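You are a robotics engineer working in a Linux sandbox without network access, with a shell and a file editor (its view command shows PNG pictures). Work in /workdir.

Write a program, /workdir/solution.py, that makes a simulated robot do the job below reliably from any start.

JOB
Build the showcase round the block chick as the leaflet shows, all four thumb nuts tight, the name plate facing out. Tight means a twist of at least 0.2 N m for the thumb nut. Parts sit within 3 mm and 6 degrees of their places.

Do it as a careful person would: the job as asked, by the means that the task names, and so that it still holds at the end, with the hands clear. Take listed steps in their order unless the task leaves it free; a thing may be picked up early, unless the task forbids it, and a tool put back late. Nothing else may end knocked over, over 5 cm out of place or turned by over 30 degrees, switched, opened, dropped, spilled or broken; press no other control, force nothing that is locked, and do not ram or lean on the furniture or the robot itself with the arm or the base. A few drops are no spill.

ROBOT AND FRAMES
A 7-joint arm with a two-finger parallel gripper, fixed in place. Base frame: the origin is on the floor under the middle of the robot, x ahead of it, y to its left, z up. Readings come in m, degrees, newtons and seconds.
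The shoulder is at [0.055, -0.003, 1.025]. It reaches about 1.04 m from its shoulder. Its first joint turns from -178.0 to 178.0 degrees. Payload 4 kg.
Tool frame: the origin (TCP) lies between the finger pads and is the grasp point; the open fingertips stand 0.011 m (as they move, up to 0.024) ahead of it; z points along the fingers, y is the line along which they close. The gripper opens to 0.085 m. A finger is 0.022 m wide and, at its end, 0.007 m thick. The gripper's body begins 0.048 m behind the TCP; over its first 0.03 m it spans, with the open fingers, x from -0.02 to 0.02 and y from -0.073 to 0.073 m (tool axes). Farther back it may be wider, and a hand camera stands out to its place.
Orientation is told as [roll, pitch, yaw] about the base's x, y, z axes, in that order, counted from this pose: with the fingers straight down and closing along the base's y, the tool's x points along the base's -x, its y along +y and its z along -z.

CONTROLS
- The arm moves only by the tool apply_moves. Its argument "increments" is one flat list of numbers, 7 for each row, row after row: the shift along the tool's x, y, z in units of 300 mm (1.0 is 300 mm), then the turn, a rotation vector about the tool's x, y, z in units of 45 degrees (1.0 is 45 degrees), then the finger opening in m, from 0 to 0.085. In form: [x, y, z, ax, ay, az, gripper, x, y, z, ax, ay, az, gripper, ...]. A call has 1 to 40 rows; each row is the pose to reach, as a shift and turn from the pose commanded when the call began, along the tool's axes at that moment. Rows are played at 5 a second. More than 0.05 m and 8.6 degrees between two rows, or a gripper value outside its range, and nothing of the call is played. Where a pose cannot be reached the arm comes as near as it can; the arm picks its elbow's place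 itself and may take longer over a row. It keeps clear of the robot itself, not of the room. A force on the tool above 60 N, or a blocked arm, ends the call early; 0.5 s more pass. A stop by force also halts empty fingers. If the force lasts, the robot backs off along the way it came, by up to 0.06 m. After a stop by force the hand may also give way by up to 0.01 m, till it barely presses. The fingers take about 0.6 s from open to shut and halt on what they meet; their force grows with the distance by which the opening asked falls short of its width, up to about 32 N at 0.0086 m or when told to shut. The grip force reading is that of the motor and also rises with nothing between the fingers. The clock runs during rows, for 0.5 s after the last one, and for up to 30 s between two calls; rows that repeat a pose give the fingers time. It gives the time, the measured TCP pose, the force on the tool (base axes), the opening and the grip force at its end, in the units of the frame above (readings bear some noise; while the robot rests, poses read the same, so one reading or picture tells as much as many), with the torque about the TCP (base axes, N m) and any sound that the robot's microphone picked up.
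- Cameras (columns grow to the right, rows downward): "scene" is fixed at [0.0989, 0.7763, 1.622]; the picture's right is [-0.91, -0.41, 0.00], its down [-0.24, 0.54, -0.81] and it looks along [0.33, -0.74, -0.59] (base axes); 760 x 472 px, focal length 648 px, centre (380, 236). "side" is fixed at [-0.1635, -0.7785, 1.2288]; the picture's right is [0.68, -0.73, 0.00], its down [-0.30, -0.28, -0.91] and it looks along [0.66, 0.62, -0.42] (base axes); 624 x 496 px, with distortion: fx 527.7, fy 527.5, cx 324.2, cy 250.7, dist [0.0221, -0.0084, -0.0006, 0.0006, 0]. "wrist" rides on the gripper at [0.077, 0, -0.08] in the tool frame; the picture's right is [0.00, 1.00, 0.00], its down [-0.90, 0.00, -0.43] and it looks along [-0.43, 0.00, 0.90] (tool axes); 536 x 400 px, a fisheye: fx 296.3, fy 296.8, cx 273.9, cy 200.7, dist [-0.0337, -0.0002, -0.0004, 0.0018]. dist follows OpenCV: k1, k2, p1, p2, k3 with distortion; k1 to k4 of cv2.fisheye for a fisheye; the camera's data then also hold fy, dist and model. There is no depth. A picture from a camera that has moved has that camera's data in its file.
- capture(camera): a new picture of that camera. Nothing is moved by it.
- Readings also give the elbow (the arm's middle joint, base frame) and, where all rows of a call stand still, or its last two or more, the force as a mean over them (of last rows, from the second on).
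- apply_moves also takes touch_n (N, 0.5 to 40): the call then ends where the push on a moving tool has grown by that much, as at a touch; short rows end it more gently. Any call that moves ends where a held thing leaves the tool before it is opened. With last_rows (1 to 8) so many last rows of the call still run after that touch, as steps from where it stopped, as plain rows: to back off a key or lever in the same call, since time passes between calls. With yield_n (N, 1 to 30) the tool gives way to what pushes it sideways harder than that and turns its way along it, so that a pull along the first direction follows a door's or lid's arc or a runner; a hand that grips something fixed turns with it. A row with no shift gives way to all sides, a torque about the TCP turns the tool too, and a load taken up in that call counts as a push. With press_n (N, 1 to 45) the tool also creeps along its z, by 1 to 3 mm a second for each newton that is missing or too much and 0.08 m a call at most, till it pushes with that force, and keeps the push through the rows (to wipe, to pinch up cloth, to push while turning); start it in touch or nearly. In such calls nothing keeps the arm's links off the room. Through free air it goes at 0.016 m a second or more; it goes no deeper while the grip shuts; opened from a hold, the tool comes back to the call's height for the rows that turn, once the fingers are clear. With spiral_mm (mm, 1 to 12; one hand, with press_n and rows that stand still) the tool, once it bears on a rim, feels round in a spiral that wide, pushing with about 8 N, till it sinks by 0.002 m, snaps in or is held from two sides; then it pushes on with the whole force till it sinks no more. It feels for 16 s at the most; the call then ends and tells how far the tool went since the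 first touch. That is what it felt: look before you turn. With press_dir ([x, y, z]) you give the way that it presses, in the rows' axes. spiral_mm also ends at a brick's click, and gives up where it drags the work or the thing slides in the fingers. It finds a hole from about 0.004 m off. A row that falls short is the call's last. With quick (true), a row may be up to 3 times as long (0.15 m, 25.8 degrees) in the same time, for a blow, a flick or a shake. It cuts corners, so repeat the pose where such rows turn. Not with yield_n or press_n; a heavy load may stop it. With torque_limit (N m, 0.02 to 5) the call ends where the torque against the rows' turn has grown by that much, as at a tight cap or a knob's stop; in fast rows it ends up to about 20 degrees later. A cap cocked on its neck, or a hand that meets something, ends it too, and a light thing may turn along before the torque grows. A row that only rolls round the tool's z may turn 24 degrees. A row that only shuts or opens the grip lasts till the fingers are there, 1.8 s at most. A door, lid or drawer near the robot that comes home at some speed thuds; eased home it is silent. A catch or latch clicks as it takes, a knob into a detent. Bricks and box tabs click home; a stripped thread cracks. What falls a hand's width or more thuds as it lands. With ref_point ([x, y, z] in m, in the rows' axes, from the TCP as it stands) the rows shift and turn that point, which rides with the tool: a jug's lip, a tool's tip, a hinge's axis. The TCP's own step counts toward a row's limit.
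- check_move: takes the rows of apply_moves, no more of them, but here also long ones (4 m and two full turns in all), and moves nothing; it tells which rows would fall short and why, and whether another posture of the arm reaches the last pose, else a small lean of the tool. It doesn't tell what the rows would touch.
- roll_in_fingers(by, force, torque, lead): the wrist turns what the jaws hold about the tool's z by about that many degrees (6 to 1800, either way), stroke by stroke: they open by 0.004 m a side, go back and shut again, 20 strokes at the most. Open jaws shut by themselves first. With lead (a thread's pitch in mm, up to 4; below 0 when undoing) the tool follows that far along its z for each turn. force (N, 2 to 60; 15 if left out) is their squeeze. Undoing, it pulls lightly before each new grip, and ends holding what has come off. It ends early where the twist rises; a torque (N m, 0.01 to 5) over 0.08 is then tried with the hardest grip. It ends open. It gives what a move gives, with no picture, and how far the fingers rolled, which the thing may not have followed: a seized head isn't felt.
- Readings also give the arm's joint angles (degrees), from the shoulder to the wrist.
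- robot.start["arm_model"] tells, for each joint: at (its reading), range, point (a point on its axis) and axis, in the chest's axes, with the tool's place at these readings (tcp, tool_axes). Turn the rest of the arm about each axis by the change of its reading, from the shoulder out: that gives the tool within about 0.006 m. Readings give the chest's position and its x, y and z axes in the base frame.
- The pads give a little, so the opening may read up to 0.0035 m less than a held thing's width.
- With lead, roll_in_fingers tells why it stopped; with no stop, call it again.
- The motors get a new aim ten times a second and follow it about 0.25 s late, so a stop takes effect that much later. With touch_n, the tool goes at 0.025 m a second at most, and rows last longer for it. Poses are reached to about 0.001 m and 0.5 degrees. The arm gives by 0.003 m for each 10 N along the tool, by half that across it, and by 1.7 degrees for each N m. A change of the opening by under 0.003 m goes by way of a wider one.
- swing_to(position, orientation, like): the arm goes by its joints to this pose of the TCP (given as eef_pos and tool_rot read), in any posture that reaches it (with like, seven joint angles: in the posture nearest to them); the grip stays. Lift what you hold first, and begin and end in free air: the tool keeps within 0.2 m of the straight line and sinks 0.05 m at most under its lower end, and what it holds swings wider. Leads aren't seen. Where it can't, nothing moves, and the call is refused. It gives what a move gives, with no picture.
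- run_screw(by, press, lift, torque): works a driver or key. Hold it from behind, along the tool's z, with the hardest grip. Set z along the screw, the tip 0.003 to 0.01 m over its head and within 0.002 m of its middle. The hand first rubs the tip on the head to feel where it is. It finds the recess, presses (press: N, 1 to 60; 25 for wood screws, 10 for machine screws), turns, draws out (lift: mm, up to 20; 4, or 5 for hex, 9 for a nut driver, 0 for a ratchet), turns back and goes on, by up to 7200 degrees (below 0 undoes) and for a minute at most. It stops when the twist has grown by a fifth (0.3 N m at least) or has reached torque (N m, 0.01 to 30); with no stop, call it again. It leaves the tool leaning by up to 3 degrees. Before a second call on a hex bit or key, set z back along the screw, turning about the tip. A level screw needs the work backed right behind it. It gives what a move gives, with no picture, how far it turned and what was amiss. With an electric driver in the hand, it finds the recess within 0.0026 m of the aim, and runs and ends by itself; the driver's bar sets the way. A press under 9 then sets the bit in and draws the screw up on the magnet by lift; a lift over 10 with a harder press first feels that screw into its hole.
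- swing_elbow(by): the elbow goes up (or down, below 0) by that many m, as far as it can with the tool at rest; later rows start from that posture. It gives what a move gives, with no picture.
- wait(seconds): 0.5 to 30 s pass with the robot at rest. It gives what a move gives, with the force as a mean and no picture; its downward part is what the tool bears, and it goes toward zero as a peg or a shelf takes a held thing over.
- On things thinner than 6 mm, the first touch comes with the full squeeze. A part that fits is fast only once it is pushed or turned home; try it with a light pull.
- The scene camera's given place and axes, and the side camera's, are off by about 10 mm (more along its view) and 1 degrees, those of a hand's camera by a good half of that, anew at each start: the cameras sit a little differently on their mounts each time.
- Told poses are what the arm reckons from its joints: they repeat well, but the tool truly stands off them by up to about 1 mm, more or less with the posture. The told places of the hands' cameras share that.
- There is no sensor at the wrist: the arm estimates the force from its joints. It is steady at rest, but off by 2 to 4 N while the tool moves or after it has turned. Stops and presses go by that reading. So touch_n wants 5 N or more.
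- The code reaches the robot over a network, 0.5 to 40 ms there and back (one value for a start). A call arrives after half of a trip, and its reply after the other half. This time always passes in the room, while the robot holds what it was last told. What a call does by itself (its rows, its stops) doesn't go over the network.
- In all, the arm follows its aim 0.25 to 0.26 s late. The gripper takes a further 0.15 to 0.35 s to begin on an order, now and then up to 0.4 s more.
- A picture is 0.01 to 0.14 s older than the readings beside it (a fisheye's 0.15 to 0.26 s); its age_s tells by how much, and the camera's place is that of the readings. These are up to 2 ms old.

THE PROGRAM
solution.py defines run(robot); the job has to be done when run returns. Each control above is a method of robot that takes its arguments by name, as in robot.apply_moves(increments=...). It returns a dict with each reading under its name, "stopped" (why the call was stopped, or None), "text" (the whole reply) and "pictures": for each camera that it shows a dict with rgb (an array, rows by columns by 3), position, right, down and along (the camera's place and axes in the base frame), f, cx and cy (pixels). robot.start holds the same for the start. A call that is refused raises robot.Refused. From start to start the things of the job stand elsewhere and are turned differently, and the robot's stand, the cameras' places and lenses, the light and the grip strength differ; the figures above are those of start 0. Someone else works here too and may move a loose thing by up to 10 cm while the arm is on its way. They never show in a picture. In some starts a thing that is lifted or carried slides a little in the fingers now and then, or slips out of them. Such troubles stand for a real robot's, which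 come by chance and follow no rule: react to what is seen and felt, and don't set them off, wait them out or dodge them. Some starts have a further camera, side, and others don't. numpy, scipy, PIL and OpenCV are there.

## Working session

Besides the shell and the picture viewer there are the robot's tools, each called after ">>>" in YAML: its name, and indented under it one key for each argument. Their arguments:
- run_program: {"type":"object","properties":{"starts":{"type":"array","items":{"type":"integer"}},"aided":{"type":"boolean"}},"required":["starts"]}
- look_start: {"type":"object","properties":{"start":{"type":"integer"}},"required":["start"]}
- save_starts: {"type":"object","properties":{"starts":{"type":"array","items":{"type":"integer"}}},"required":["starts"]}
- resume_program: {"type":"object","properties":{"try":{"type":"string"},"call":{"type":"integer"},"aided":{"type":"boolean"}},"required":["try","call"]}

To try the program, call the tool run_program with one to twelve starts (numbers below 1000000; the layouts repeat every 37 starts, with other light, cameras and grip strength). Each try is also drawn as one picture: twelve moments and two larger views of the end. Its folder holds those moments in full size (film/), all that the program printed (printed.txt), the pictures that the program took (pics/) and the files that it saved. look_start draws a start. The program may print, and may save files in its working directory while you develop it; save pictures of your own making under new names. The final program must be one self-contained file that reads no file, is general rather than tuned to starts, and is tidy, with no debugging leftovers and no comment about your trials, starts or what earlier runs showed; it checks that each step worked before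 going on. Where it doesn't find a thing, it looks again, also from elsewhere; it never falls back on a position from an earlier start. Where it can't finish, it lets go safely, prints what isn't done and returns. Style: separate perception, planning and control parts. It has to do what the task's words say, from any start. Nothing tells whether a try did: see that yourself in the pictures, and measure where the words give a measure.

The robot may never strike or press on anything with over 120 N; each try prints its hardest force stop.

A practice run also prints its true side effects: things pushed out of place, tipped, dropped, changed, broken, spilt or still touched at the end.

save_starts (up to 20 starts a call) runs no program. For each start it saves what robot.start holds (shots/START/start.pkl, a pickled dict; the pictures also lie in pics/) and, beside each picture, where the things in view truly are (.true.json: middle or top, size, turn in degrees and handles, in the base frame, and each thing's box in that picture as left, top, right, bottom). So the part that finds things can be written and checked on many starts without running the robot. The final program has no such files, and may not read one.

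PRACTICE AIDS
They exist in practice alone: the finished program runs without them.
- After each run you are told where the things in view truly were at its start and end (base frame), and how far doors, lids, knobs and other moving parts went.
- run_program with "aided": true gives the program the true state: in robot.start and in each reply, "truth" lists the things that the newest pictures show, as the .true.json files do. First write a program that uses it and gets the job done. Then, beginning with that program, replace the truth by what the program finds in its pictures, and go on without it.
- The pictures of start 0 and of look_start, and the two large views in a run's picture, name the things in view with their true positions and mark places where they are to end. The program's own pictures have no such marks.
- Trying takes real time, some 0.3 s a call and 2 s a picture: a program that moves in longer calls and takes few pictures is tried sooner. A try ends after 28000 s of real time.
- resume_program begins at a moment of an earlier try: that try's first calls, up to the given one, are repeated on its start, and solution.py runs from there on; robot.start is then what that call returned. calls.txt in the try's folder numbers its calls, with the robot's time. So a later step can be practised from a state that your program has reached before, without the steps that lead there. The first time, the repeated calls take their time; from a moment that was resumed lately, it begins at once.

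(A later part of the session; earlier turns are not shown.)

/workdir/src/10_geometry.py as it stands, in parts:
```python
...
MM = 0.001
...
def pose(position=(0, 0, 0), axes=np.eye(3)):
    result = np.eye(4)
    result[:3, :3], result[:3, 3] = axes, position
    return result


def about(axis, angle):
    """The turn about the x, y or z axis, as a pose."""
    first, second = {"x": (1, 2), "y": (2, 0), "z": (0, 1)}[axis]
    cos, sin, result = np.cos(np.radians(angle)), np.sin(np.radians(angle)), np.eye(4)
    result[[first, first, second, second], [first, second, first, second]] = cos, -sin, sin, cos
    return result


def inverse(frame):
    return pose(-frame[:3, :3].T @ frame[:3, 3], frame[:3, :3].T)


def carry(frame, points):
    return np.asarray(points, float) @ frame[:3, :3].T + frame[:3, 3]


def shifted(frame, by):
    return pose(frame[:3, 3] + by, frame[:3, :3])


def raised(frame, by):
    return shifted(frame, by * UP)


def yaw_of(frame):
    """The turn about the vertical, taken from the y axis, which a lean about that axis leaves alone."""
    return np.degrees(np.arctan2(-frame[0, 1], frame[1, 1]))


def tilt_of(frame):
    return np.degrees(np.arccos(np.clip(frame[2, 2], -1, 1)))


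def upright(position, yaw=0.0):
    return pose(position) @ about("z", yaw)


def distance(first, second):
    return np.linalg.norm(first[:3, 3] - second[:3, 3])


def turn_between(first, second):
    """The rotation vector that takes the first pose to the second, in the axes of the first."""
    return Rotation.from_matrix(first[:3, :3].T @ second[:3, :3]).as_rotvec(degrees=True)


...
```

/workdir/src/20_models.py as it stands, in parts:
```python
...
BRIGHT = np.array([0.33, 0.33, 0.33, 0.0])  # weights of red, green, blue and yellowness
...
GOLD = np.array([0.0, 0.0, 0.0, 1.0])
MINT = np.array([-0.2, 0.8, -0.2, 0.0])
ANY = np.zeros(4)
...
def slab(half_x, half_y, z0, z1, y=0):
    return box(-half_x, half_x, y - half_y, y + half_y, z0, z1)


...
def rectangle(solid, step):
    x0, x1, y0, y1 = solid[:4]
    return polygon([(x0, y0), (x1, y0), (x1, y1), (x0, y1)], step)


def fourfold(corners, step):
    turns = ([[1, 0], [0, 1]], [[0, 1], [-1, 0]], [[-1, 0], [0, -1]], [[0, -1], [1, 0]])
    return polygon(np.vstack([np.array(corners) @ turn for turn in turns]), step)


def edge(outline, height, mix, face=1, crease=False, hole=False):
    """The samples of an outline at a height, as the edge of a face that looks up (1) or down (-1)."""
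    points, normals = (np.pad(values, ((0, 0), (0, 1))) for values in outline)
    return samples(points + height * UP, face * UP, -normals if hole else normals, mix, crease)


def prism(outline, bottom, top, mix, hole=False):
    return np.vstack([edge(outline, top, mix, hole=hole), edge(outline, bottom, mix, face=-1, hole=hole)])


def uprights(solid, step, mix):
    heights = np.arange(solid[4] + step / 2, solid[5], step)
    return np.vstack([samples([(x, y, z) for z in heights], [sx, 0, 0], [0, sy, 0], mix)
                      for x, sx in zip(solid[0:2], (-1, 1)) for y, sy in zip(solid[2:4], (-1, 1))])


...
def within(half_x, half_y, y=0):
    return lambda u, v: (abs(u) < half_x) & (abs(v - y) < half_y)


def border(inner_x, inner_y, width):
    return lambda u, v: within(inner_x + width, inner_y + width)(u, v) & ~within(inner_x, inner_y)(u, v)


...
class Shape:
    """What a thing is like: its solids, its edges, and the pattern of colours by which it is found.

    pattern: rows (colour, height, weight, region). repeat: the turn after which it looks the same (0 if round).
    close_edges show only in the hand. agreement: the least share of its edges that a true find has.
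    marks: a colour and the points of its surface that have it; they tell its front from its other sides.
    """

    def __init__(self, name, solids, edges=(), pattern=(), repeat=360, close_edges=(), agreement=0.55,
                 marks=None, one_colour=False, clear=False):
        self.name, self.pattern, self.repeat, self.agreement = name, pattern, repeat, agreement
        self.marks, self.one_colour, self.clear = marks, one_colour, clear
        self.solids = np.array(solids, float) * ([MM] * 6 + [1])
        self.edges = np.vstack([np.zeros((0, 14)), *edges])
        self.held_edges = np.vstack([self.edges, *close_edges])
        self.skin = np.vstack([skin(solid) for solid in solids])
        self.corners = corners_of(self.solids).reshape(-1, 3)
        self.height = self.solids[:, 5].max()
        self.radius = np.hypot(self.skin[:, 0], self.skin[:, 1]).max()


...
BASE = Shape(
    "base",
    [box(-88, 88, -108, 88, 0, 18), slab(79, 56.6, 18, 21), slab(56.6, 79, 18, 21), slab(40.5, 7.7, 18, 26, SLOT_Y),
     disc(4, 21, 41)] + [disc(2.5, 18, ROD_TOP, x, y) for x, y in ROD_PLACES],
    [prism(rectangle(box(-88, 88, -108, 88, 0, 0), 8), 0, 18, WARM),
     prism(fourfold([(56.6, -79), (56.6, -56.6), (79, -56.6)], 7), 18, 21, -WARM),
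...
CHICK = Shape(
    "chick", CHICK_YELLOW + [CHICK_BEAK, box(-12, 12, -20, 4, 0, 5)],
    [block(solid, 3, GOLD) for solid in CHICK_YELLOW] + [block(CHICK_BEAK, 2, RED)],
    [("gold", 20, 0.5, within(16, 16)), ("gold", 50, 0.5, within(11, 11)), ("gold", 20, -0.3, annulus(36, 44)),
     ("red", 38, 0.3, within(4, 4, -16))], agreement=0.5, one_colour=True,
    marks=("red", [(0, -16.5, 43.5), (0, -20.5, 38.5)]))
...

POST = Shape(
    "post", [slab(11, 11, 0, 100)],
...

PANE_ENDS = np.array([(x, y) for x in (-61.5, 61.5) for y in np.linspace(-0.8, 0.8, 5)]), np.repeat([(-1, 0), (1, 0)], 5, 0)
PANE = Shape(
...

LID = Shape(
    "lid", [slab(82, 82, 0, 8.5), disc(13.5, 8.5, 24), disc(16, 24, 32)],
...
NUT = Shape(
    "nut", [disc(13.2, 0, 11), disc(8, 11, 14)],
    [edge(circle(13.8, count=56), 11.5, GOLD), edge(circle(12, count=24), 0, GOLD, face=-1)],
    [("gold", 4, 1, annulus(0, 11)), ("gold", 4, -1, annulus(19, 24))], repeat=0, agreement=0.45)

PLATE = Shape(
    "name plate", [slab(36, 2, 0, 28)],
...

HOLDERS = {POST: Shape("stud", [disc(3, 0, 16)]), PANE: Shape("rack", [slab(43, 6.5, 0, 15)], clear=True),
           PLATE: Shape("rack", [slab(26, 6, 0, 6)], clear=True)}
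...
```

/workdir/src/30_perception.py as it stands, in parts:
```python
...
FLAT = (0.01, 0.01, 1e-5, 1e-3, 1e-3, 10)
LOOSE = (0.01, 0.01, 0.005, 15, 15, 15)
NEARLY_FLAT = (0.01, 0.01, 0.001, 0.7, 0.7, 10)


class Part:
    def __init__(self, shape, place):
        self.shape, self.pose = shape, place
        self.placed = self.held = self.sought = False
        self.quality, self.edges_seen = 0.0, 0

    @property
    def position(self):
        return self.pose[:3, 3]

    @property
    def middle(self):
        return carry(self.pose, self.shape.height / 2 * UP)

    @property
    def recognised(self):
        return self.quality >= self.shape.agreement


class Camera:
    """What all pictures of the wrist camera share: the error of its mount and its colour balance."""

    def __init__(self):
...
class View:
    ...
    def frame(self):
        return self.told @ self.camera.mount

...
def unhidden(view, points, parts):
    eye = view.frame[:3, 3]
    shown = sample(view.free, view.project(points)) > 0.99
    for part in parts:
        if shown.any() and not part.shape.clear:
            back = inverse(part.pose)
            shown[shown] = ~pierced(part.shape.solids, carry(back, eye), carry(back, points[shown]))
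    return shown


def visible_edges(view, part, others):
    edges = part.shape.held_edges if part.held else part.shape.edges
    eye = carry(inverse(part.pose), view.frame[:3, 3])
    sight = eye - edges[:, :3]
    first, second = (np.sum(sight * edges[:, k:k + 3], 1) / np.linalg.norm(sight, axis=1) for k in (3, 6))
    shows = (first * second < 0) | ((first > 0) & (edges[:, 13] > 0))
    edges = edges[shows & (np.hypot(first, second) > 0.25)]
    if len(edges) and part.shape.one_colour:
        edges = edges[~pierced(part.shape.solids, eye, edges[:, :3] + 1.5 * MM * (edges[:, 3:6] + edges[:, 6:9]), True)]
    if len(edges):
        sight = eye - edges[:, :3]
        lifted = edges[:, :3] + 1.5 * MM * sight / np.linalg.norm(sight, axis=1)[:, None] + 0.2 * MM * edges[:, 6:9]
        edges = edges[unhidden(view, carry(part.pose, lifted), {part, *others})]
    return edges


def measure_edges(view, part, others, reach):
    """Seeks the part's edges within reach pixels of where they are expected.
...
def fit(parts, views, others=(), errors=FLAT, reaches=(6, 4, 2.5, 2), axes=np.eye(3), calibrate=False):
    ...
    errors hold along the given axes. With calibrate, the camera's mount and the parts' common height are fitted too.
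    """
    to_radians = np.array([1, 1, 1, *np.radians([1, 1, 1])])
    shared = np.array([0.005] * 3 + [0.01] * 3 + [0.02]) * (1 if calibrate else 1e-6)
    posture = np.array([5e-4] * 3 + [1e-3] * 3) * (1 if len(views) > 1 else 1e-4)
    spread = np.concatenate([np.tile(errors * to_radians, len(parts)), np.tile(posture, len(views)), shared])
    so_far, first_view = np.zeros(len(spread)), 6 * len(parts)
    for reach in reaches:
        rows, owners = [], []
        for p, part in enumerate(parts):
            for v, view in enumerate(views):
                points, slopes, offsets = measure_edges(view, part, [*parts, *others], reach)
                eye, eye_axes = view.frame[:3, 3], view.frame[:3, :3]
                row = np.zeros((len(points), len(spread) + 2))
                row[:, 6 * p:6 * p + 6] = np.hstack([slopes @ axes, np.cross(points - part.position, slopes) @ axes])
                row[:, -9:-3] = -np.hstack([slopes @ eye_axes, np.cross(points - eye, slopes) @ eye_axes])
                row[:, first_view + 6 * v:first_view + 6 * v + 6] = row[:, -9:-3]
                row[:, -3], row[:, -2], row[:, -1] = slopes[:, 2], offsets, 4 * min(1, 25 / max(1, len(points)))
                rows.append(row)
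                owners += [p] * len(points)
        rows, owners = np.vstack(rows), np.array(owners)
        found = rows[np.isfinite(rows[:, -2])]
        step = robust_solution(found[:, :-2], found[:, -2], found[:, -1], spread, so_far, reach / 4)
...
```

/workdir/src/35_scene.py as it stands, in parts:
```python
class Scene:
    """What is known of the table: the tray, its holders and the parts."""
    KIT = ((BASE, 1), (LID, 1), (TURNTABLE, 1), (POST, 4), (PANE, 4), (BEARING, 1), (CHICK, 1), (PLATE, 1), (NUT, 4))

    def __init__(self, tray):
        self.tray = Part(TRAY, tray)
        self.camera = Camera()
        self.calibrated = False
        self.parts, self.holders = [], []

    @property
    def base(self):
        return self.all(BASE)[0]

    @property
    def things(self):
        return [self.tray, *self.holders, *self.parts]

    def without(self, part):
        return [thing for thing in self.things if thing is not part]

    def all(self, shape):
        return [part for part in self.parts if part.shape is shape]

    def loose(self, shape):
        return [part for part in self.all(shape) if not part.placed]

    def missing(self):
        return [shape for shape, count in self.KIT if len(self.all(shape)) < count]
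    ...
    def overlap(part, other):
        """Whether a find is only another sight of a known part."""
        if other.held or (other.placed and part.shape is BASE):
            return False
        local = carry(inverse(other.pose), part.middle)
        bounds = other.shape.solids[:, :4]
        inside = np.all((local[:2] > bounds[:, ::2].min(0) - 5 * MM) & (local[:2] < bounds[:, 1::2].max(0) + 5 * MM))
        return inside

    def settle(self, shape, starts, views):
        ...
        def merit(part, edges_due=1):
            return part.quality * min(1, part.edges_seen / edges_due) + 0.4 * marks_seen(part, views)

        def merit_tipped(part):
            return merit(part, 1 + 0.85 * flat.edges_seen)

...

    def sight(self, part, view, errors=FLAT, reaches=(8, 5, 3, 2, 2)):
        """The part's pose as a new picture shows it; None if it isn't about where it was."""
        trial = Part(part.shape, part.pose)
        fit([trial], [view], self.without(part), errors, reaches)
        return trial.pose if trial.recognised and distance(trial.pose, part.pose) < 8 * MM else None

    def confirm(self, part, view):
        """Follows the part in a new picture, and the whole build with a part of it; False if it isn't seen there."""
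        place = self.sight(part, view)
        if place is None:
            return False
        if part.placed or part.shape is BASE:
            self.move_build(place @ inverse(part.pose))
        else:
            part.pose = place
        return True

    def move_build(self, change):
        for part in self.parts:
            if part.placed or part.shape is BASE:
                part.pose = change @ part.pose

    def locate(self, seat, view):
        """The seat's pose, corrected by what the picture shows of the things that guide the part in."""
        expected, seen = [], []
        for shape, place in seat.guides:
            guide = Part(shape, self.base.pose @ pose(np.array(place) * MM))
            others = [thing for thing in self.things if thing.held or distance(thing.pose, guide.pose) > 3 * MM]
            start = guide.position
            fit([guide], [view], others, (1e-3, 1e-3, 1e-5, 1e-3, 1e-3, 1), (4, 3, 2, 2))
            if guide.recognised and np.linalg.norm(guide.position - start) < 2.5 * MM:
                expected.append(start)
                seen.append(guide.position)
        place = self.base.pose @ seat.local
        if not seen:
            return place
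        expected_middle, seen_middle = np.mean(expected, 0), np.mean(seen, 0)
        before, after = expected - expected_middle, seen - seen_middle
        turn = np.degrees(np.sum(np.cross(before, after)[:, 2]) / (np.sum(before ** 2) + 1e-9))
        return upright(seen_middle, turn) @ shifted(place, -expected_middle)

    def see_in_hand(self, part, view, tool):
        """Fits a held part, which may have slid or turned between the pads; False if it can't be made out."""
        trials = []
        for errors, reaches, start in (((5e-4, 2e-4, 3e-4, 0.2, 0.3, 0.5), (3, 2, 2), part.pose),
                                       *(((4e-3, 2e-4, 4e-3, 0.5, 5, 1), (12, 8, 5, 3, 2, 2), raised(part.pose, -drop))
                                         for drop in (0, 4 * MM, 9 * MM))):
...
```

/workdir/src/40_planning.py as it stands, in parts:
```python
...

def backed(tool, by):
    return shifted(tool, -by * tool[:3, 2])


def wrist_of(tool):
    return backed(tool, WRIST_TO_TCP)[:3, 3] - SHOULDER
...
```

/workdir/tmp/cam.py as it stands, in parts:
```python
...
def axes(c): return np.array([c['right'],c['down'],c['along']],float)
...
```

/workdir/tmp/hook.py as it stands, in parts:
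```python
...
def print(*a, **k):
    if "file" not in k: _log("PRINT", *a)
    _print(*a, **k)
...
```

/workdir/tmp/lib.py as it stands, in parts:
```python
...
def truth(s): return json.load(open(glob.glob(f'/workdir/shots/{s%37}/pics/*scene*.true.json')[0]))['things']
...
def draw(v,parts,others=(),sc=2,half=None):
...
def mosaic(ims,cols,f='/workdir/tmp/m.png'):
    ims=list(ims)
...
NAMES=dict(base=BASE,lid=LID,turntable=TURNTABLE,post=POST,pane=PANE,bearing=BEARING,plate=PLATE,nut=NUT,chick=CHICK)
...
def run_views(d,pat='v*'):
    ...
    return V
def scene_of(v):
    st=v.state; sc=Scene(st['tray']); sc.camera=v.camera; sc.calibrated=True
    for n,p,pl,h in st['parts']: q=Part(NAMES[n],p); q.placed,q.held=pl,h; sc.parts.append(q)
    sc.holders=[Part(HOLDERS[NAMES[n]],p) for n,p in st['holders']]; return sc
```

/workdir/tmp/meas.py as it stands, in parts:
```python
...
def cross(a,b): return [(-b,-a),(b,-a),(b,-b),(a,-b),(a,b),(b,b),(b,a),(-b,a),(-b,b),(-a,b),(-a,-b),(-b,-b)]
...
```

```bash
cd /workdir; cp -r src tmp/src_v1; python3 - <<'E'
p='src/20_models.py'; s=open(p).read()
a=s.index("PANE_ENDS = "); b=s.index("LID = Shape")
s=s[:a]+'''PANE_SIDES = sides(np.linspace(-57, 57, 20), (-2.2, 2.2), (0, 1))
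PANE_ENDS = sides((-61.5, 61.5), np.linspace(-0.6, 0.6, 5), (1, 0))
PANE = Shape(
    "pane", [slab(61.5, 2, 0, 95)], [edge(PANE_SIDES, 95, MINT, crease=True), prism(PANE_ENDS, 0, 95, MINT)],
    [("mint", 95, 1, within(60, 2.1)), ("mint", 95, -1, border(63, 5, 5)), ("blue", 0, 0.4, border(63, 10, 15))],
    repeat=180, clear=True, close_edges=[edge(sides((-61.5, 61.5), (-1, -0.3, 0.3, 1), (1, 0)), 95, ANY, crease=True)])

'''+s[b:]
s=s.replace('''def fourfold(''','''def sides(xs, ys, axis):
    """Two opposite sides of a rectangle, which face along the axis."""
    points = np.array([(x, y) for x in xs for y in ys])
    return points, np.sign(points) * axis


def fourfold(''')
open(p,'w').write(s)

p='src/30_perception.py'; s=open(p).read()
a=s.index("class Part:"); b=s.index("    @property\n    def position")
s=s[:a]+'''class Part:
    """A thing at a pose. riders: the shapes that are mounted on it, each with its pose in the part's frame."""

    def __init__(self, shape, place, riders=(), held=False):
        self.shape, self.pose, self.riders, self.held = shape, place, list(riders), held
        self.quality, self.edges_seen = 0.0, 0

    def at(self, place):
        return Part(self.shape, place, self.riders, self.held)

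    @property
    def members(self):
        return [self, *(Part(shape, self.pose @ local) for shape, local in self.riders)]

'''+s[b:]
s=s.replace('''        return self.quality >= self.shape.agreement
''','''        return self.quality >= self.shape.agreement

    def merit(self, edges_due):
        """The share of its edges that were found, less where the pose hides some that ought to show."""
        return self.quality * min(1, self.edges_seen / max(1, edges_due))
''')
s=s.replace("if shown.any() and not part.shape.clear:","if shown.any() and (part.held or not part.shape.clear):")
s=s.replace('''        rows, owners = [], []
        for p, part in enumerate(parts):
            for v, view in enumerate(views):
                points, slopes, offsets = measure_edges(view, part, [*parts, *others], reach)
''','''        rows, owners = [], []
        members = [(p, member) for p, part in enumerate(parts) for member in part.members]
        for p, member in members:
            for v, view in enumerate(views):
                points, slopes, offsets = measure_edges(view, member, [*(each for _, each in members), *others], reach)
''')
s=s.replace("np.cross(points - part.position, slopes) @ axes","np.cross(points - parts[p].position, slopes) @ axes")
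open(p,'w').write(s)

p='src/35_scene.py'; s=open(p).read()
s=s.replace('''        return [self.tray, *self.holders, *self.parts]

    def without(self, part):
        return [thing for thing in self.things if thing is not part]
''','''        return self.without(None)

    def without(self, part):
        return [self.tray, *self.holders, *(member for other in self.parts if other is not part for member in other.members)]
''')
s=s.replace('''    def loose(self, shape):
        return [part for part in self.all(shape) if not part.placed]

''','')
s=s.replace("if other.held or (other.placed and part.shape is BASE):","if other.held:")
s=s.replace('''        inside = np.all((local[:2] > bounds[:, ::2].min(0) - 5 * MM) & (local[:2] < bounds[:, 1::2].max(0) + 5 * MM))
        return inside
''','''        return np.all((local[:2] > bounds[:, ::2].min(0) - 5 * MM) & (local[:2] < bounds[:, 1::2].max(0) + 5 * MM))
''')
s=s.replace("return part.quality * min(1, part.edges_seen / edges_due) + 0.4","return part.merit(edges_due) + 0.4").replace("1 + 0.85 * flat.edges_seen","0.85 * flat.edges_seen")
a=s.index("    def sight(")
s=s[:a]+'''    def confirm(self, part, view):
        """Follows the part in a new picture; False if it isn't about where it was."""
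        trial = part.at(part.pose)
        fit([trial], [view], self.without(part), FLAT, (8, 5, 3, 2, 2))
        if trial.recognised and distance(trial.pose, part.pose) < 8 * MM:
            part.pose = trial.pose
            return True
        return False

    def locate(self, seat, view):
        """The seat's pose, corrected by what the picture shows of the things that guide the part in."""
        expected, seen = [], []
        for shape, place in seat.guides:
            guide = Part(shape, self.base.pose @ pose(np.array(place) * MM))
            others = [thing for thing in self.things if thing.held or distance(thing.pose, guide.pose) > 3 * MM]
            start = guide.position
            fit([guide], [view], others, (1e-3, 1e-3, 1e-5, 1e-3, 1e-3, 1), (4, 3, 2, 2))
            if guide.recognised and np.linalg.norm(guide.position - start) < 2.5 * MM:
                expected.append(start)
                seen.append(guide.position)
        place = self.base.pose @ seat.local
        if not seen:
            return place
        expected_middle, seen_middle = np.mean(expected, 0), np.mean(seen, 0)
        before, after = expected - expected_middle, seen - seen_middle
        turn = np.degrees(np.sum(np.cross(before, after)[:, 2]) / (np.sum(before ** 2) + 1e-9))
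        return upright(seen_middle, turn) @ shifted(place, -expected_middle)


def see_in_hand(part, view, tool):
    """The pose of a held part, which may have slid or turned between the pads; None if it can't be made out."""
    def tried(drop, turn, errors, reaches):
        pads = backed(tool, -0.01)
        trial = part.at(raised(pads @ about("y", turn) @ inverse(pads) @ part.pose, -drop))
        fit([trial], [view], (), errors, reaches, tool[:3, :3])
        return trial

    def merit(trial):
        return trial.merit(0.8 * firm.edges_seen)

    firm = best = tried(0, 0, (6e-4, 2e-4, 3e-4, 0.2, 0.3, 0.5), (4, 3, 2, 2))
    for drops, turns in (((-4, 0, 4, 8), (0,)), (np.arange(-4, min(33, part.shape.height / MM), 4), range(-24, 25, 8))):
        if merit(best) < 0.75:
            slid = max((tried(drop * MM, turn, (2e-3, 2e-4, 4e-3, 0.3, 5, 0.7), (9, 6, 4, 2.5, 2, 2))
                        for drop in drops for turn in turns), key=merit)
            best = slid if merit(slid) > merit(best) + 0.15 else best
    return best.pose if merit(best) > 0.45 else None
'''
open(p,'w').write(s)
p='src/40_planning.py'; s=open(p).read()
blk='''def backed(tool, by):
    return shifted(tool, -by * tool[:3, 2])


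'''
s=s.replace(blk,''); open(p,'w').write(s)
p='src/10_geometry.py'; s=open(p).read()
s=s.replace("def yaw_of(",blk.replace("tool","frame")+"def yaw_of("); open(p,'w').write(s)
E
python3 - <<'E'
p='/workdir/tmp/lib.py'; s=open(p).read()
a=s.index("def scene_of")
s=s[:a]+'''def scene_of(v):
    st=v.state; sc=Scene(st['tray']); sc.camera=v.camera; sc.calibrated=True
    for n,p,pl,h in st['parts']:
        if pl: sc.base.riders.append((NAMES[n],inverse(sc.base.pose)@p)) if sc.all(BASE) else 0
        else: sc.parts.append(Part(NAMES[n],p,held=h))
    sc.holders=[Part(HOLDERS[NAMES[n]],p) for n,p in st['holders']]; return sc
def terr(part,T):
    T=T['things'] if isinstance(T,dict) else T
    C=[t for t in T if any(k in t['name'] and s is part.shape for k,s in NAMES.items())]
    if not C: return np.full(3,np.nan),0
    c=carry(part.pose,[0,{BASE:-0.01,CHICK:0.004}.get(part.shape,0),part.shape.height/2]); t=min(C,key=lambda t:np.linalg.norm(t['centre']-c))
    return (c-t['centre'])*1000,t['tilt']
'''
open(p,'w').write(s)
E
cat > tmp/a4.py <<'E'
exec(open('tmp/lib.py').read())
np.set_printoptions(precision=1)
want=[NAMES[a] for a in sys.argv[1].split(',')]
_fit=fit; L=[]
def fit(parts,*a,**k): _fit(parts,*a,**k); L.append(parts[0])
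ims=[]
for d in sys.argv[2:]:
    V=run_views(d); sc0=scene_of(V[10]); bias=np.nanmedian([terr(p,start(int(d.split('start')[1]))and truth(int(d.split('start')[1])))[0] for p in sc0.parts if p.shape is not NUT],0)
    last=None; n=0
    for v in V:
        if 'grasp' in v.name: n=0
        if 'aim' not in v.name and 'seated' not in v.name: continue
        sc=scene_of(v); part=[p for p in sc.parts if p.held][0]; n+=1
        if part.shape not in want or n>3: continue
        if n>1 and last is not None: part.pose=v.state['tool']@last
        L.clear(); t0=time.time(); r=see_in_hand(part,v,v.state['tool']); R=v.state['tool'][:3,:3]
        if r is None: print(d,v.name,part.shape.name,'NONE',max(p.quality for p in L)); last=None; continue
        q=[p for p in L if p.pose is r][0]; e,t=terr(q,v.truth); last=inverse(v.state['tool'])@r
        print(d[4:],v.name[:4],part.shape.name[:5],'q%.2f/%d firm%.2f n%d'%(q.quality,q.edges_seen,L[0].quality,len(L)),'moved',R.T@(q.position-part.position)*1000,'err',R.T@(e-bias),'tilt %.1f/%d'%(tilt_of(r),t))
        ims.append(draw(v,[q],sc=2)[100:800,380:720])
mosaic([cv2.resize(i,None,fx=0.7,fy=0.7,interpolation=cv2.INTER_AREA) for i in ims[:14]],7)
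E
OMP_NUM_THREADS=1 python3 tmp/a4.py pane 011_start20 011_start33 011_start5 011_start8
```

```text
start20 v038 pane q0.71/28 firm0.45 n75 moved [18.8 -0.   8. ] err [12.5  0.3  9.4] tilt 12.0/0
start20 v041 pane q0.88/40 firm0.70 n5 moved [-2.9  0.  -0.1] err [ 1.8 -0.2  0.3] tilt 1.0/0
start20 v044 pane q0.89/38 firm0.61 n5 moved [1.7 0.1 4. ] err [-0.3 -0.  -0.1] tilt 0.7/0
start20 v047 pane q0.79/28 firm0.34 n75 moved [18.4 -0.   8.3] err [11.5  0.4  9.8] tilt 13.0/0
start33 v038 pane q0.66/38 firm0.50 n75 moved [ 1.6  0.1 -0.5] err [ 0.   0.2 -0.8] tilt 2.1/2
start33 v041 pane q0.85/39 firm0.85 n1 moved [0.5 0.2 0.2] err [-2.3 -0.   0.5] tilt 0.5/0
start33 v044 pane q0.84/38 firm0.84 n1 moved [0.7 0.1 0.1] err [-1.3 -0.1  0. ] tilt 0.1/0
start33 v047 pane q0.79/33 firm0.79 n1 moved [ 1.1 -0.   0.1] err [-0.6  0.3  0.2] tilt 0.3/0
start5 v035 pane q0.92/24 firm0.92 n1 moved [1.9 0.1 0. ] err [-0.2  0.2 -0.2] tilt 0.5/0
start5 v036 pane q0.92/26 firm0.20 n75 moved [-31.1   0.1 -11.9] err [-6.5  0.1 -5.6] tilt 25.0/13
start5 v037 pane q1.00/29 firm0.23 n75 moved [-25.   -0.1 -24.7] err [-2.8 -0.3  0.2] tilt 45.7/53
start8 v057 pane q0.67/27 firm0.67 n75 moved [1.3 0.1 0. ] err [0.1 0.1 0.7] tilt 0.7/0
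start8 v058 pane q0.67/27 firm0.67 n75 moved [0.  0.  0.1] err [0.1 0.4 0.2] tilt 0.4/1
start8 v059 pane q0.88/24 firm0.88 n1 moved [ 0.6  0.2 -0.1] err [ 0.2  0.9 -5.2] tilt 0.8/1
```

View /workdir/tmp/m.png

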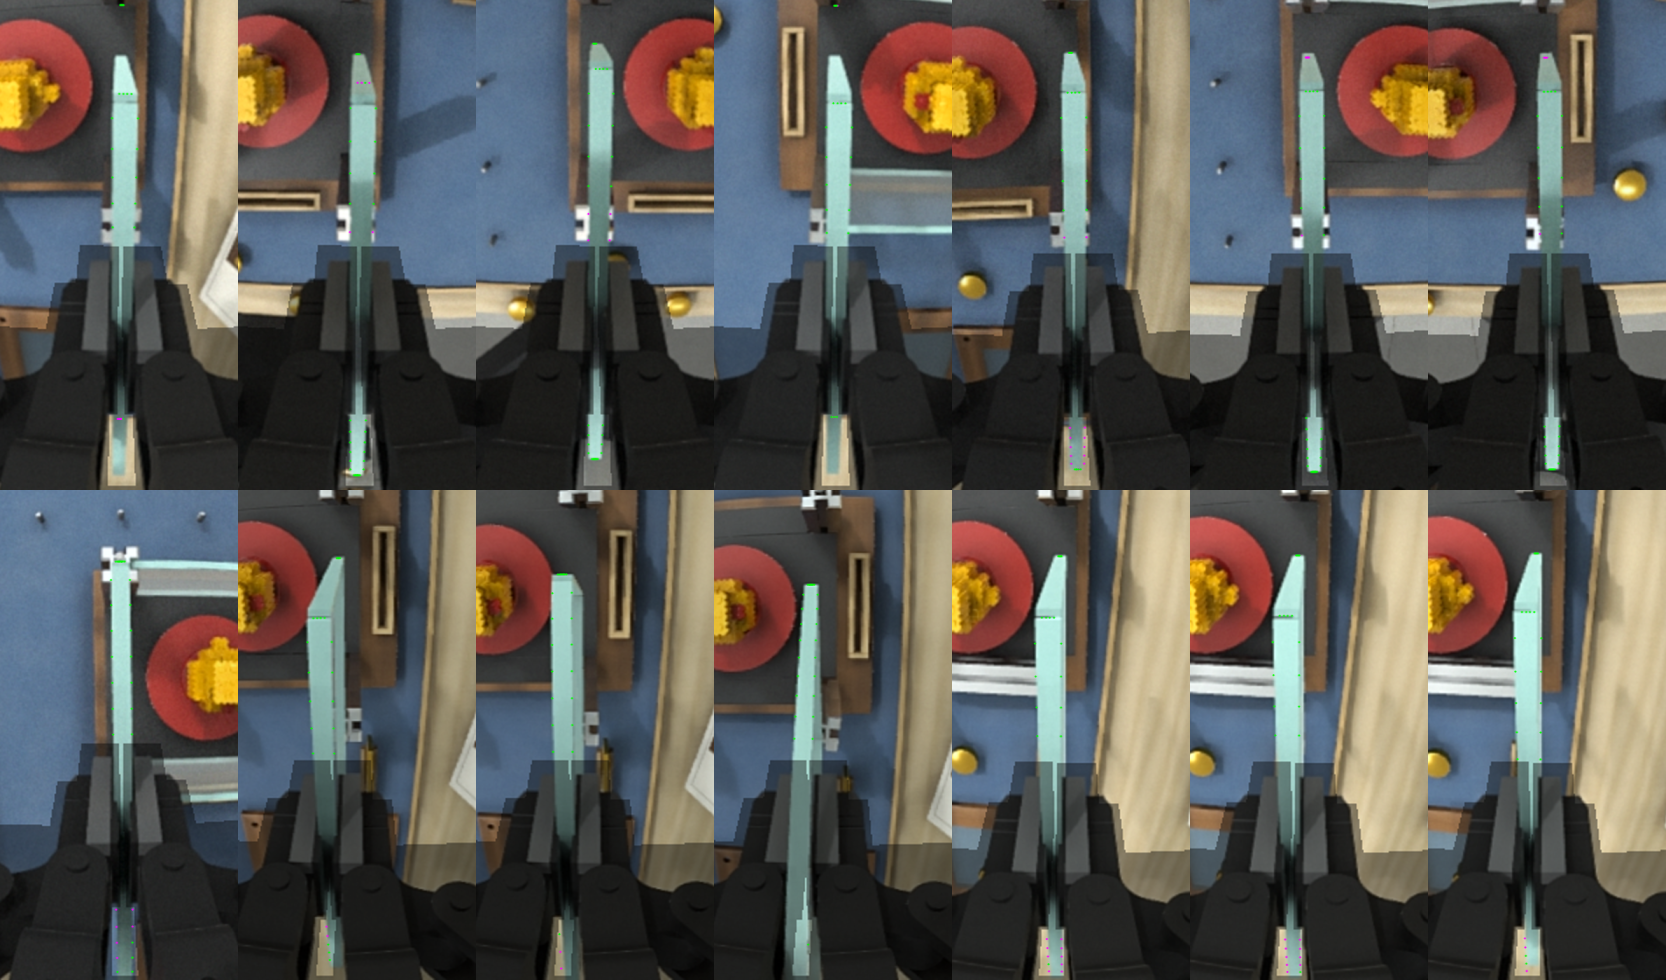

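```bash
cd /workdir; python3 - <<'E'
p='src/20_models.py'; s=open(p).read()
s=s.replace('''    close_edges show only in the hand. agreement''','''    held_edges: those that show in the hand, if they differ. agreement''')
s=s.replace("repeat=360, close_edges=(),","repeat=360, held_edges=(),")
s=s.replace("self.held_edges = np.vstack([self.edges, *close_edges])","self.held_edges = np.vstack(held_edges) if held_edges else self.edges")
a=s.index("POST = Shape("); b=s.index("PANE_SIDES =")
s=s[:a]+'''POST_TOP = [edge(fourfold([(3.7, -10.2), (10.2, -10.2), (10.2, -3.7), (5.8, -3.7), (5.8, 3.7)], 2), 100, BRIGHT, crease=True),
            edge(rectangle(slab(3.2, 3.2, 0, 0), 2.5), 100, BRIGHT, crease=True, hole=True)]
POST = Shape(
    "post", [slab(11, 11, 0, 100)], POST_TOP,
    [("white", 100, 1, lambda u, v: within(11, 11)(u, v) & (np.minimum(abs(u), abs(v)) > 3)),
     ("white", 100, -1, border(14, 14, 6)), ("blue", 0, 0.4, border(14, 14, 6))], repeat=90,
    held_edges=[*POST_TOP, uprights(slab(11, 11, 0, 60), 6, ANY),
                edge(fourfold([(4, -11), (11, -11), (11, -4)], 1.4), 0, ANY, face=-1)])

'''+s[b:]
s=s.replace('''repeat=180, clear=True, close_edges=[edge(sides((-61.5, 61.5), (-1, -0.3, 0.3, 1), (1, 0)), 95, ANY, crease=True)])''',
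'''repeat=180, clear=True,
    held_edges=[edge(PANE_SIDES, 95, ANY, crease=True), edge(PANE_ENDS, 95, ANY, crease=True), edge(PANE_ENDS, 0, MINT, face=-1),
                uprights(slab(61.5, 2.2, 0, 80), 8, MINT)])''')
a=s.index("PLATE = Shape("); b=s.index("HOLDERS =")
s=s[:a]+'''PLATE_EDGES = [edge(rectangle(slab(36, 2.3, 0, 0), 3), 27.5, GOLD), uprights(slab(36, 2.3, 8, 28), 2, GOLD)]
PLATE = Shape(
    "name plate", [slab(36, 2, 0, 28)], PLATE_EDGES,
    [("gold", 25, 1, within(35, 2.1)), ("gold", 25, -1, lambda u, v: within(42, 17)(u, v) & (abs(v) > 11))], repeat=180,
    held_edges=[*PLATE_EDGES, edge(rectangle(slab(34, 2.3, 0, 0), 3), 0, GOLD, face=-1)])

'''+s[b:]
open(p,'w').write(s)
p='src/30_perception.py'; s=open(p).read()
s=s.replace("edges = edges[shows & (np.hypot(first, second) > 0.25)]","edges = edges[shows & (np.hypot(first, second) > (0.05 if part.held else 0.25))]")
open(p,'w').write(s)
p='src/35_scene.py'; s=open(p).read()
a=s.index("    def merit(trial):")
s=s[:a]+'''    def merit(trial):
        moved = distance(trial.pose, part.pose) / MM + np.linalg.norm(turn_between(trial.pose, part.pose))
        return trial.merit(0.8 * firm.edges_seen) - 0.002 * moved

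    firm = best = tried(0, 0, (1e-3, 2e-4, 3e-4, 0.2, 0.3, 0.5), (5, 3, 2, 2))
    for enough, drops, turns in ((0.85, (-4, 0, 4, 8), (0,)),
                                 (0.65, np.arange(-4, min(33, part.shape.height / MM), 4), range(-24, 25, 6))):
        if merit(best) < enough:
            slid = max((tried(drop * MM, turn, (2e-3, 2e-4, 4e-3, 0.3, 5, 0.7), (9, 6, 4, 2.5, 2, 2))
                        for drop in drops for turn in turns), key=merit)
            best = slid if merit(slid) > merit(best) + 0.12 else best
    return best.pose if merit(best) > 0.45 else None
'''
open(p,'w').write(s)
E
OMP_NUM_THREADS=1 python3 tmp/a4.py pane 011_start20 011_start33 011_start5 011_start8; cp tmp/m.png tmp/m2.png;  OMP_NUM_THREADS=1 python3 tmp/a4.py post 011_start8 011_start20 011_start33 011_start5 
```

```text
start20 v038 pane q0.91/57 firm0.91 n1 moved [-3.  -0.3 -0.2] err [0.8 0.  0.2] tilt 0.2/0
start20 v041 pane q0.96/57 firm0.96 n1 moved [-2.8  0.2 -0.2] err [ 1.1 -0.2  0.1] tilt 0.1/0
start20 v044 pane q0.77/53 firm0.77 n5 moved [ 1.8  0.4 -0. ] err [-0.   0.1 -4.1] tilt 0.4/0
start20 v047 pane q1.00/57 firm1.00 n1 moved [-3.2 -0.4 -0.3] err [ 0.5  0.1 -0. ] tilt 0.1/0
start33 v038 pane q0.98/55 firm0.98 n1 moved [ 1.  -0.1 -0.1] err [-0.3 -0.1 -0.3] tilt 2.0/2
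start33 v041 pane q1.00/57 firm0.70 n5 moved [ 2.5  0.3 -1. ] err [-1.1  0.1 -0.7] tilt 1.2/0
start33 v044 pane q0.98/55 firm0.71 n5 moved [ 2.7  0.2 -1.2] err [-0.1 -0.1 -1.3] tilt 1.0/0
start33 v047 pane q1.00/29 firm1.00 n1 moved [ 1.3 -0.   0.1] err [-0.5  0.3  0.1] tilt 0.1/0
start5 v035 pane q1.00/35 firm1.00 n1 moved [ 2.1 -0.  -0. ] err [-0.1  0.2 -0.2] tilt 0.6/0
start5 v036 pane q1.00/33 firm0.32 n95 moved [-15.4   0.    0.2] err [-0.1 -0.1  3.1] tilt 12.8/13
start5 v037 pane q0.81/32 firm0.48 n95 moved [-32.6  -0.1 -17.7] err [-4.3 -0.4  8.7] tilt 28.3/53
start8 v057 pane q0.97/36 firm0.97 n1 moved [ 1.4  0.2 -0. ] err [0.2 0.2 0.7] tilt 0.7/0
start8 v058 pane q0.94/33 firm0.94 n1 moved [-0.   0.1  0. ] err [0.1 0.5 0.1] tilt 0.4/1
start8 v059 pane q0.89/35 firm0.89 n1 moved [ 0.7  0.1 -0.1] err [ 0.3  0.9 -5.3] tilt 0.8/1
start8 v031 post q0.56/81 firm0.21 n95 moved [-23.7   0.   26.3] err [-3.7  5.2  0.9] tilt 13.9/12
start8 v032 post q0.73/81 firm0.36 n95 moved [-12.3   0.2  -4.4] err [-0.2 -0.3 -0.5] tilt 22.0/22
start8 v033 post q0.79/71 firm0.40 n95 moved [-38.   -0.  -23.7] err [-8.1 -0.6 -6. ] tilt 47.4/36
start8 v047 post q0.82/77 firm0.82 n5 moved [-0.8  0.1 -0. ] err [-0.4  0.4  0.6] tilt 0.3/0
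start8 v050 post q0.91/77 firm0.91 n1 moved [-1.1  0.   0. ] err [ 0.2  0.3 -0.1] tilt 0.7/0
start8 v051 post q0.87/77 firm0.87 n1 moved [-0.9 -0.1  0.1] err [-0.3 -0.3  0.2] tilt 0.3/1
start8 v054 post q0.87/77 firm0.87 n1 moved [-1.3  0.2  0.1] err [-0.1  0.5 -0.1] tilt 0.1/0
start20 v026 post q0.87/76 firm0.87 n1 moved [-0.3  0.2 -0.1] err [-0.4  0.4 -0.1] tilt 0.1/0
start20 v029 post q0.83/76 firm0.83 n5 moved [-0.8  0.1 -0.2] err [-0.7  0.2 -0.1] tilt 0.2/0
start20 v032 post q0.84/75 firm0.84 n5 moved [-0.5  0.2 -0.1] err [-0.5  0.9  0.5] tilt 0.2/0
start20 v035 post q0.80/76 firm0.80 n5 moved [-0.1  0.4  0.1] err [-0.7  0.5 -0.3] tilt 0.5/0
start33 v026 post q0.76/74 firm0.76 n5 moved [-0.5  0.2 -0.1] err [-1.6 -0.5  0.5] tilt 0.1/0
start33 v029 post q0.73/77 firm0.73 n5 moved [-0.4  0.  -0.1] err [-1.1  0.4 -0.4] tilt 2.5/3
start33 v032 post q0.83/77 firm0.83 n5 moved [-0.7  0.3 -0.1] err [-0.6 -0.5 -0.2] tilt 0.0/0
start33 v035 post q0.70/77 firm0.70 n5 moved [-0.9  0.1 -0.1] err [-0.2  0.1 -0.1] tilt 0.3/0
start5 v021 post q0.94/77 firm0.94 n1 moved [-0.6  0.1 -0. ] err [-0.2  0.4 -0.4] tilt 0.7/1
start5 v022 post q0.91/76 firm0.91 n1 moved [-1.1 -0.1  0.1] err [-0.7  0.4  0.7] tilt 0.7/1
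start5 v025 post q0.88/78 firm0.88 n1 moved [-0.5  0.2 -0. ] err [-0.4 -0.4  0.5] tilt 0.2/0
start5 v028 post q0.92/79 firm0.92 n1 moved [-1.   0.1 -0.2] err [-0.7 -0.1 -0.4] tilt 0.6/1
start5 v029 post q0.93/75 firm0.72 n5 moved [-1.1 -0.1 -1. ] err [ 0.1 -0.  -0.9] tilt 1.8/1
start5 v032 post q0.74/78 firm0.74 n5 moved [-0.5 -0.  -0.1] err [-0.2  0.5  0.4] tilt 0.4/1
```

```bash
cd /workdir; python3 - <<'E'
p='src/20_models.py'; s=open(p).read()
s=s.replace("np.linspace(-0.6, 0.6, 5), (1, 0))","np.linspace(-0.6, 0.6, 10), (1, 0))")
open(p,'w').write(s)
p='src/35_scene.py'; s=open(p).read()
s=s.replace('''    def tried(drop, turn, errors, reaches):
        pads''','''    def tried(drop, turn, errors, reaches=(9, 6, 4, 2.5, 2, 2)):
        pads''')
a=s.index("    firm = best")
s=s[:a]+'''    firm = best = tried(0, 0, FIRM, (5, 3, 2, 2))
    for enough, errors, drops, turns in ((0.88, SLID, (-4, 0, 4, 8), (0,)),
                                         (0.65, HANGING, np.arange(-4, min(33, part.shape.height / MM), 4), range(-24, 25, 6))):
        if merit(best) < enough:
            slid = max((tried(drop * MM, turn, errors) for drop in drops for turn in turns), key=merit)
            best = slid if merit(slid) > merit(best) + 0.1 else best
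    return best.pose if merit(best) > 0.45 else None
'''
s=s.replace("(4, 3, 2, 2))\n            if guide.recognised and np.linalg.norm(guide.position - start) < 2.5 * MM","(6, 4, 2, 2))\n            if guide.recognised and np.linalg.norm(guide.position - start) < 3.5 * MM")
open(p,'w').write(s)
p='src/30_perception.py'; s=open(p).read()
s=s.replace('''NEARLY_FLAT = (0.01, 0.01, 0.001, 0.7, 0.7, 10)
''','''NEARLY_FLAT = (0.01, 0.01, 0.001, 0.7, 0.7, 10)
# The same for a held part, along the tool's axes.
FIRM = (1e-3, 2e-4, 3e-4, 0.2, 0.3, 0.5)
SLID = (1.5e-3, 2e-4, 4e-3, 0.3, 2, 0.7)
HANGING = (2e-3, 1e-3, 4e-3, 2, 5, 1)
''')
open(p,'w').write(s)
E
OMP_NUM_THREADS=1 python3 tmp/a4.py pane 011_start20 011_start33 011_start8 | cut -c1-120;  OMP_NUM_THREADS=1 python3 tmp/a4.py post 011_start8 | head -3;  OMP_NUM_THREADS=1 python3 tmp/a4.py bearing,turntable,chick,lid,nut 010_start8 010_start1 010_start13 010_start29 011_start8 011_start20 011_start33 011_start5 
```

```text
start20 v038 pane q1.00/72 firm1.00 n1 moved [-3.  -0.3 -0.5] err [ 0.8  0.  -0.1] tilt 0.2/0
start20 v041 pane q0.94/72 firm0.94 n1 moved [-2.8  0.1 -0.3] err [ 1.1 -0.2  0.1] tilt 0.1/0
start20 v044 pane q0.75/69 firm0.75 n5 moved [ 1.8  0.3 -0. ] err [-0.   0.1 -4.1] tilt 0.4/0
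start20 v047 pane q0.86/72 firm0.86 n5 moved [-3.2 -0.3 -0.4] err [ 0.8  0.1 -0.1] tilt 0.3/0
start33 v038 pane q0.99/70 firm0.99 n1 moved [ 1.3 -0.1 -0.2] err [-0.1 -0.1 -0.5] tilt 2.1/2
start33 v041 pane q1.00/72 firm0.71 n5 moved [ 2.5  0.2 -1. ] err [-1.1  0.  -0.7] tilt 1.2/0
start33 v044 pane q0.99/70 firm0.70 n5 moved [ 2.7  0.2 -1.1] err [-0.1 -0.1 -1.3] tilt 1.0/0
start33 v047 pane q1.00/34 firm1.00 n1 moved [ 1.3 -0.   0.1] err [-0.5  0.3  0.1] tilt 0.1/0
start8 v057 pane q0.96/46 firm0.96 n1 moved [ 1.5  0.2 -0. ] err [0.3 0.2 0.7] tilt 0.8/0
start8 v058 pane q0.95/43 firm0.95 n1 moved [-0.2  0.1  0. ] err [0.1 0.5 0.1] tilt 0.4/1
start8 v059 pane q0.89/45 firm0.89 n1 moved [ 0.6  0.1 -0. ] err [ 0.3  0.9 -5.3] tilt 0.8/1
start8 v031 post q0.56/80 firm0.21 n95 moved [-17.3   1.   26.1] err [0.1 5.7 0.1] tilt 10.8/12
start8 v032 post q0.73/77 firm0.32 n95 moved [-15.3  -0.2 -10.4] err [ 2.9  0.1 -6.8] tilt 21.6/22
start8 v033 post q0.75/68 firm0.50 n95 moved [-35.9   0.2 -22.6] err [ -2.9  -0.1 -11.3] tilt 47.0/36
start8 v021 beari q0.70/46 firm0.70 n5 moved [-0.4 -0.2 -0.3] err [-0.7 -0.1  0.3] tilt 0.6/1
start8 v024 turnt q0.97/60 firm0.27 n5 moved [-0.3 -0.4  4.8] err [-0.   0.4  0.4] tilt 0.5/0
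start8 v028 chick q0.88/57 firm0.64 n5 moved [1.2 0.1 3.4] err [ 0.8 -0.3 -1. ] tilt 0.5/1
start1 v016 beari q0.69/48 firm0.69 n5 moved [-1.1  0.  -0.5] err [ 0.3 -0.2 -0.4] tilt 0.6/1
start1 v019 turnt q0.90/58 firm0.90 n1 moved [-0.6  0.1  0.6] err [-0.   0.4  0.2] tilt 0.5/0
start1 v022 chick q0.84/51 firm0.84 n5 moved [ 1.2  0.  -0. ] err [ 0.3 -0.4  0.6] tilt 0.4/1
start13 v016 beari q0.82/45 firm0.72 n5 moved [ 0.7  0.4 -0.9] err [ 0.5 -0.3 -1.1] tilt 0.1/0
start13 v019 turnt q0.91/58 firm0.91 n1 moved [-0.9  0.5  0.2] err [-0.4 -0.2  0.1] tilt 0.4/0
start13 v022 chick q0.80/49 firm0.69 n5 moved [-2.   0.3  0.2] err [-0.4  0.3 -0.1] tilt 0.3/0
start29 v016 beari q0.79/48 firm0.60 n5 moved [ 0.9  0.3 -1.4] err [ 1.3  0.1 -1. ] tilt 0.3/0
start29 v017 beari q0.75/48 firm0.75 n5 moved [ 0.1  0.1 -0. ] err [ 0.9 -0.3 -1. ] tilt 0.6/1
start29 v020 turnt q0.92/59 firm0.92 n1 moved [-0.5  0.3  0.3] err [-0.2  0.4 -0.1] tilt 0.4/0
start29 v024 chick q0.81/59 firm0.81 n5 moved [ 0.2  0.1 -0. ] err [-0.7  0.3  1. ] tilt 0.4/0
start8 v021 beari q0.69/48 firm0.69 n5 moved [-0.6  0.1 -0.4] err [-0.1 -0.  -0.1] tilt 0.3/0
start8 v024 turnt q0.93/58 firm0.93 n1 moved [-0.1  0.1  0.1] err [ 0.3 -0.1 -0.1] tilt 0.3/0
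start8 v028 chick q0.74/54 firm0.74 n5 moved [ 0.5  0.1 -0.3] err [-0.3  0.3 -0.8] tilt 0.1/1
start20 v016 beari q0.77/47 firm0.62 n5 moved [-0.1  0.3 -2.3] err [ 0.9 -0.5 -2.1] tilt 0.7/0
start20 v019 turnt q0.92/60 firm0.92 n1 moved [-0.8  0.7  0.1] err [-0.8  0.2  1.1] tilt 0.1/0
start20 v022 chick q0.76/59 firm0.76 n5 moved [-0.1  0.2  0.1] err [-0.7  0.2  0.3] tilt 0.2/0
start20 v023 chick q0.89/64 firm0.55 n5 moved [-0.5  0.1  5.1] err [ 0.4  0.1 -0.4] tilt 2.7/0
start20 v054 lid q0.90/104 firm0.90 n1 moved [-1.1  0.3  0.1] err [-0.  -0.4  0.5] tilt 0.2/0
start33 v017 beari q0.67/48 firm0.67 n5 moved [-0.8  0.3 -0.3] err [-0.6 -0.6 -0.2] tilt 0.2/0
start33 v020 turnt q0.92/61 firm0.92 n1 moved [0.2 0.5 0.1] err [-0.4 -0.2  0.5] tilt 0.2/0
start33 v023 chick q0.86/70 firm0.86 n5 moved [-0.8  0.2 -0.1] err [-0.3  0.3  0. ] tilt 0.1/0
start33 v050 lid q0.81/103 firm0.81 n5 moved [0.5 0.2 0.3] err [-0.6 -0.2  0.3] tilt 0.2/0
start33 v053 nut q1.00/16 firm1.00 n1 moved [-1.2 -0.2 -0.1] err [   7.4  268.6 -161.3] tilt 4.3/0
start33 v067 nut q1.00/16 firm1.00 n1 moved [ 0.2 -0.   0. ] err [   8.   268.6 -162.2] tilt 4.4/0
start5 v012 beari q0.66/47 firm0.66 n5 moved [-0.8  0.3 -0.3] err [ 0.1  0.2 -0.8] tilt 0.2/0
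start5 v015 turnt q0.95/60 firm0.95 n1 moved [-0.7  0.3  0. ] err [-0.1 -0.6 -0.2] tilt 0.3/0
start5 v018 chick q0.90/48 firm0.72 n5 moved [ 0.1  0.4 -1.3] err [-0.2 -0.2 -1.5] tilt 0.8/0
```

```bash
cd /workdir; cat > tmp/a5.py <<'E'
exec(open('tmp/lib.py').read())
np.set_printoptions(precision=1)
ims=[]
for d,names in (('011_start33',None),('011_start20',None)):
    V=run_views(d); s=int(d.split('start')[1]); sc0=scene_of(V[10]); bias=np.nanmedian([terr(p,truth(s))[0] for p in sc0.parts if p.shape is not NUT],0)
    for v in V[35:]:
        if v.name[5:] not in('aim','check'): continue
        sc=scene_of(v); b=sc.base; t=b.at(b.pose); fit([t],[v],sc.without(b),FLAT,(8,5,3,2,2)); o=[]
        for dx,dy in ((.02,0),(0,.025),(-.03,.03),(.05,.01),(.012,-.012)):
            u=b.at(shifted(b.pose,(dx,dy,0))); fit([u],[v],sc.without(b),FLAT,(8,5,3,2,2)); o.append(u.quality if distance(u.pose,b.pose)>0.005 else 0)
        per=[]
        for m in t.members:
            e=measure_edges(v,m,[*t.members,*sc.without(b)],2)[2]
            if len(e)>5: per.append('%s %d/%d'%(m.shape.name[:3],np.sum(abs(np.nan_to_num(e,nan=9))<1),len(e)))
        print(d[4:],v.name,[p.shape.name for p in sc.parts if p.held],'q%.2f/%d'%(t.quality,t.edges_seen),(t.position-b.position)[:2]*1000,(terr(t,v.truth)[0]-bias)[:2],'off %.2f'%max(o),*per)
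        if len(b.riders)>=11 and d[-1]=='3' or v.name=='v054_aim': ims.append(draw(v,t.members,sc.without(b),sc=1))
mosaic(ims[:6],3)
E
OMP_NUM_THREADS=1 python3 tmp/a5.py
```

```text
start33 v036_check [] q0.73/194 [0.9 0.8] [0.6 0.1] off 0.51 bas 141/194
start33 v038_aim ['pane'] q0.84/230 [-1.3 -0.1] [-0.8 -0. ] off 0.46 bas 193/230
start33 v039_check [] q0.80/213 [0.3 0.1] [-0.4  0. ] off 0.41 bas 172/213
start33 v041_aim ['pane'] q0.78/229 [ 0.5 -0.4] [ 0.1 -0.4] off 0.44 bas 179/229
start33 v042_check [] q0.79/227 [-0.6  0.5] [-0.5  0.1] off 0.42 bas 180/227
start33 v044_aim ['pane'] q0.69/241 [-0.2  0.5] [-0.7  0.7] off 0.37 bas 166/241
start33 v045_check [] q0.81/239 [ 0.4 -0.5] [-0.3  0.2] off 0.38 bas 194/239
start33 v047_aim ['pane'] q0.55/200 [ 0.2 -1.5] [-0.1 -1.3] off 0.39 bas 110/200
start33 v048_check [] q0.56/172 [-0.2  1.2] [-0.2 -0.2] off 0.43 bas 96/172
start33 v050_aim ['lid'] q0.46/57 [-1.3  1.3] [-1.6  1.2] off 1.00 bas 26/58
start33 v051_check [] q0.30/220 [ 0.5 -0.9] [-1.1  0.2] off 0.19 bas 67/220
start33 v053_aim ['nut'] q0.27/199 [-0.2 -0.4] [-0.9 -0.3] off 0.16 bas 54/199
start33 v067_aim ['nut'] q0.32/201 [-0.5  0.4] [-0.7  0.2] off 0.17 bas 66/201
start20 v036_check [] q0.86/190 [0.5 0.3] [ 0.8 -0.3] off 0.36 bas 164/190
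start20 v038_aim ['pane'] q0.83/223 [ 0.1 -0.5] [ 0.9 -0.8] off 0.39 bas 184/223
start20 v039_check [] q0.79/228 [0.2 0.2] [ 0.2 -0.6] off 0.42 bas 180/228
start20 v041_aim ['pane'] q0.74/231 [ 1.3 -0.6] [ 1.5 -1.1] off 0.35 bas 170/231
start20 v042_check [] q0.76/207 [-1.8  0.5] [-0.3 -0.6] off 0.35 bas 158/206
start20 v044_aim ['pane'] q0.72/239 [ 0.4 -0.6] [ 0.1 -1.2] off 0.38 bas 173/239
start20 v045_check [] q0.74/214 [-0.3  1. ] [-0.2 -0.2] off 0.36 bas 159/214
start20 v047_aim ['pane'] q0.60/240 [-0.1 -1. ] [-0.2 -1.2] off 0.47 bas 143/240
start20 v048_check [] q0.66/234 [-0.1  0.4] [-0.3  0.2] off 0.47 bas 157/234
start20 v054_aim ['lid'] q0.46/52 [-3.5 -4. ] [-3.8 -3.8] off 0.45 bas 24/52
```

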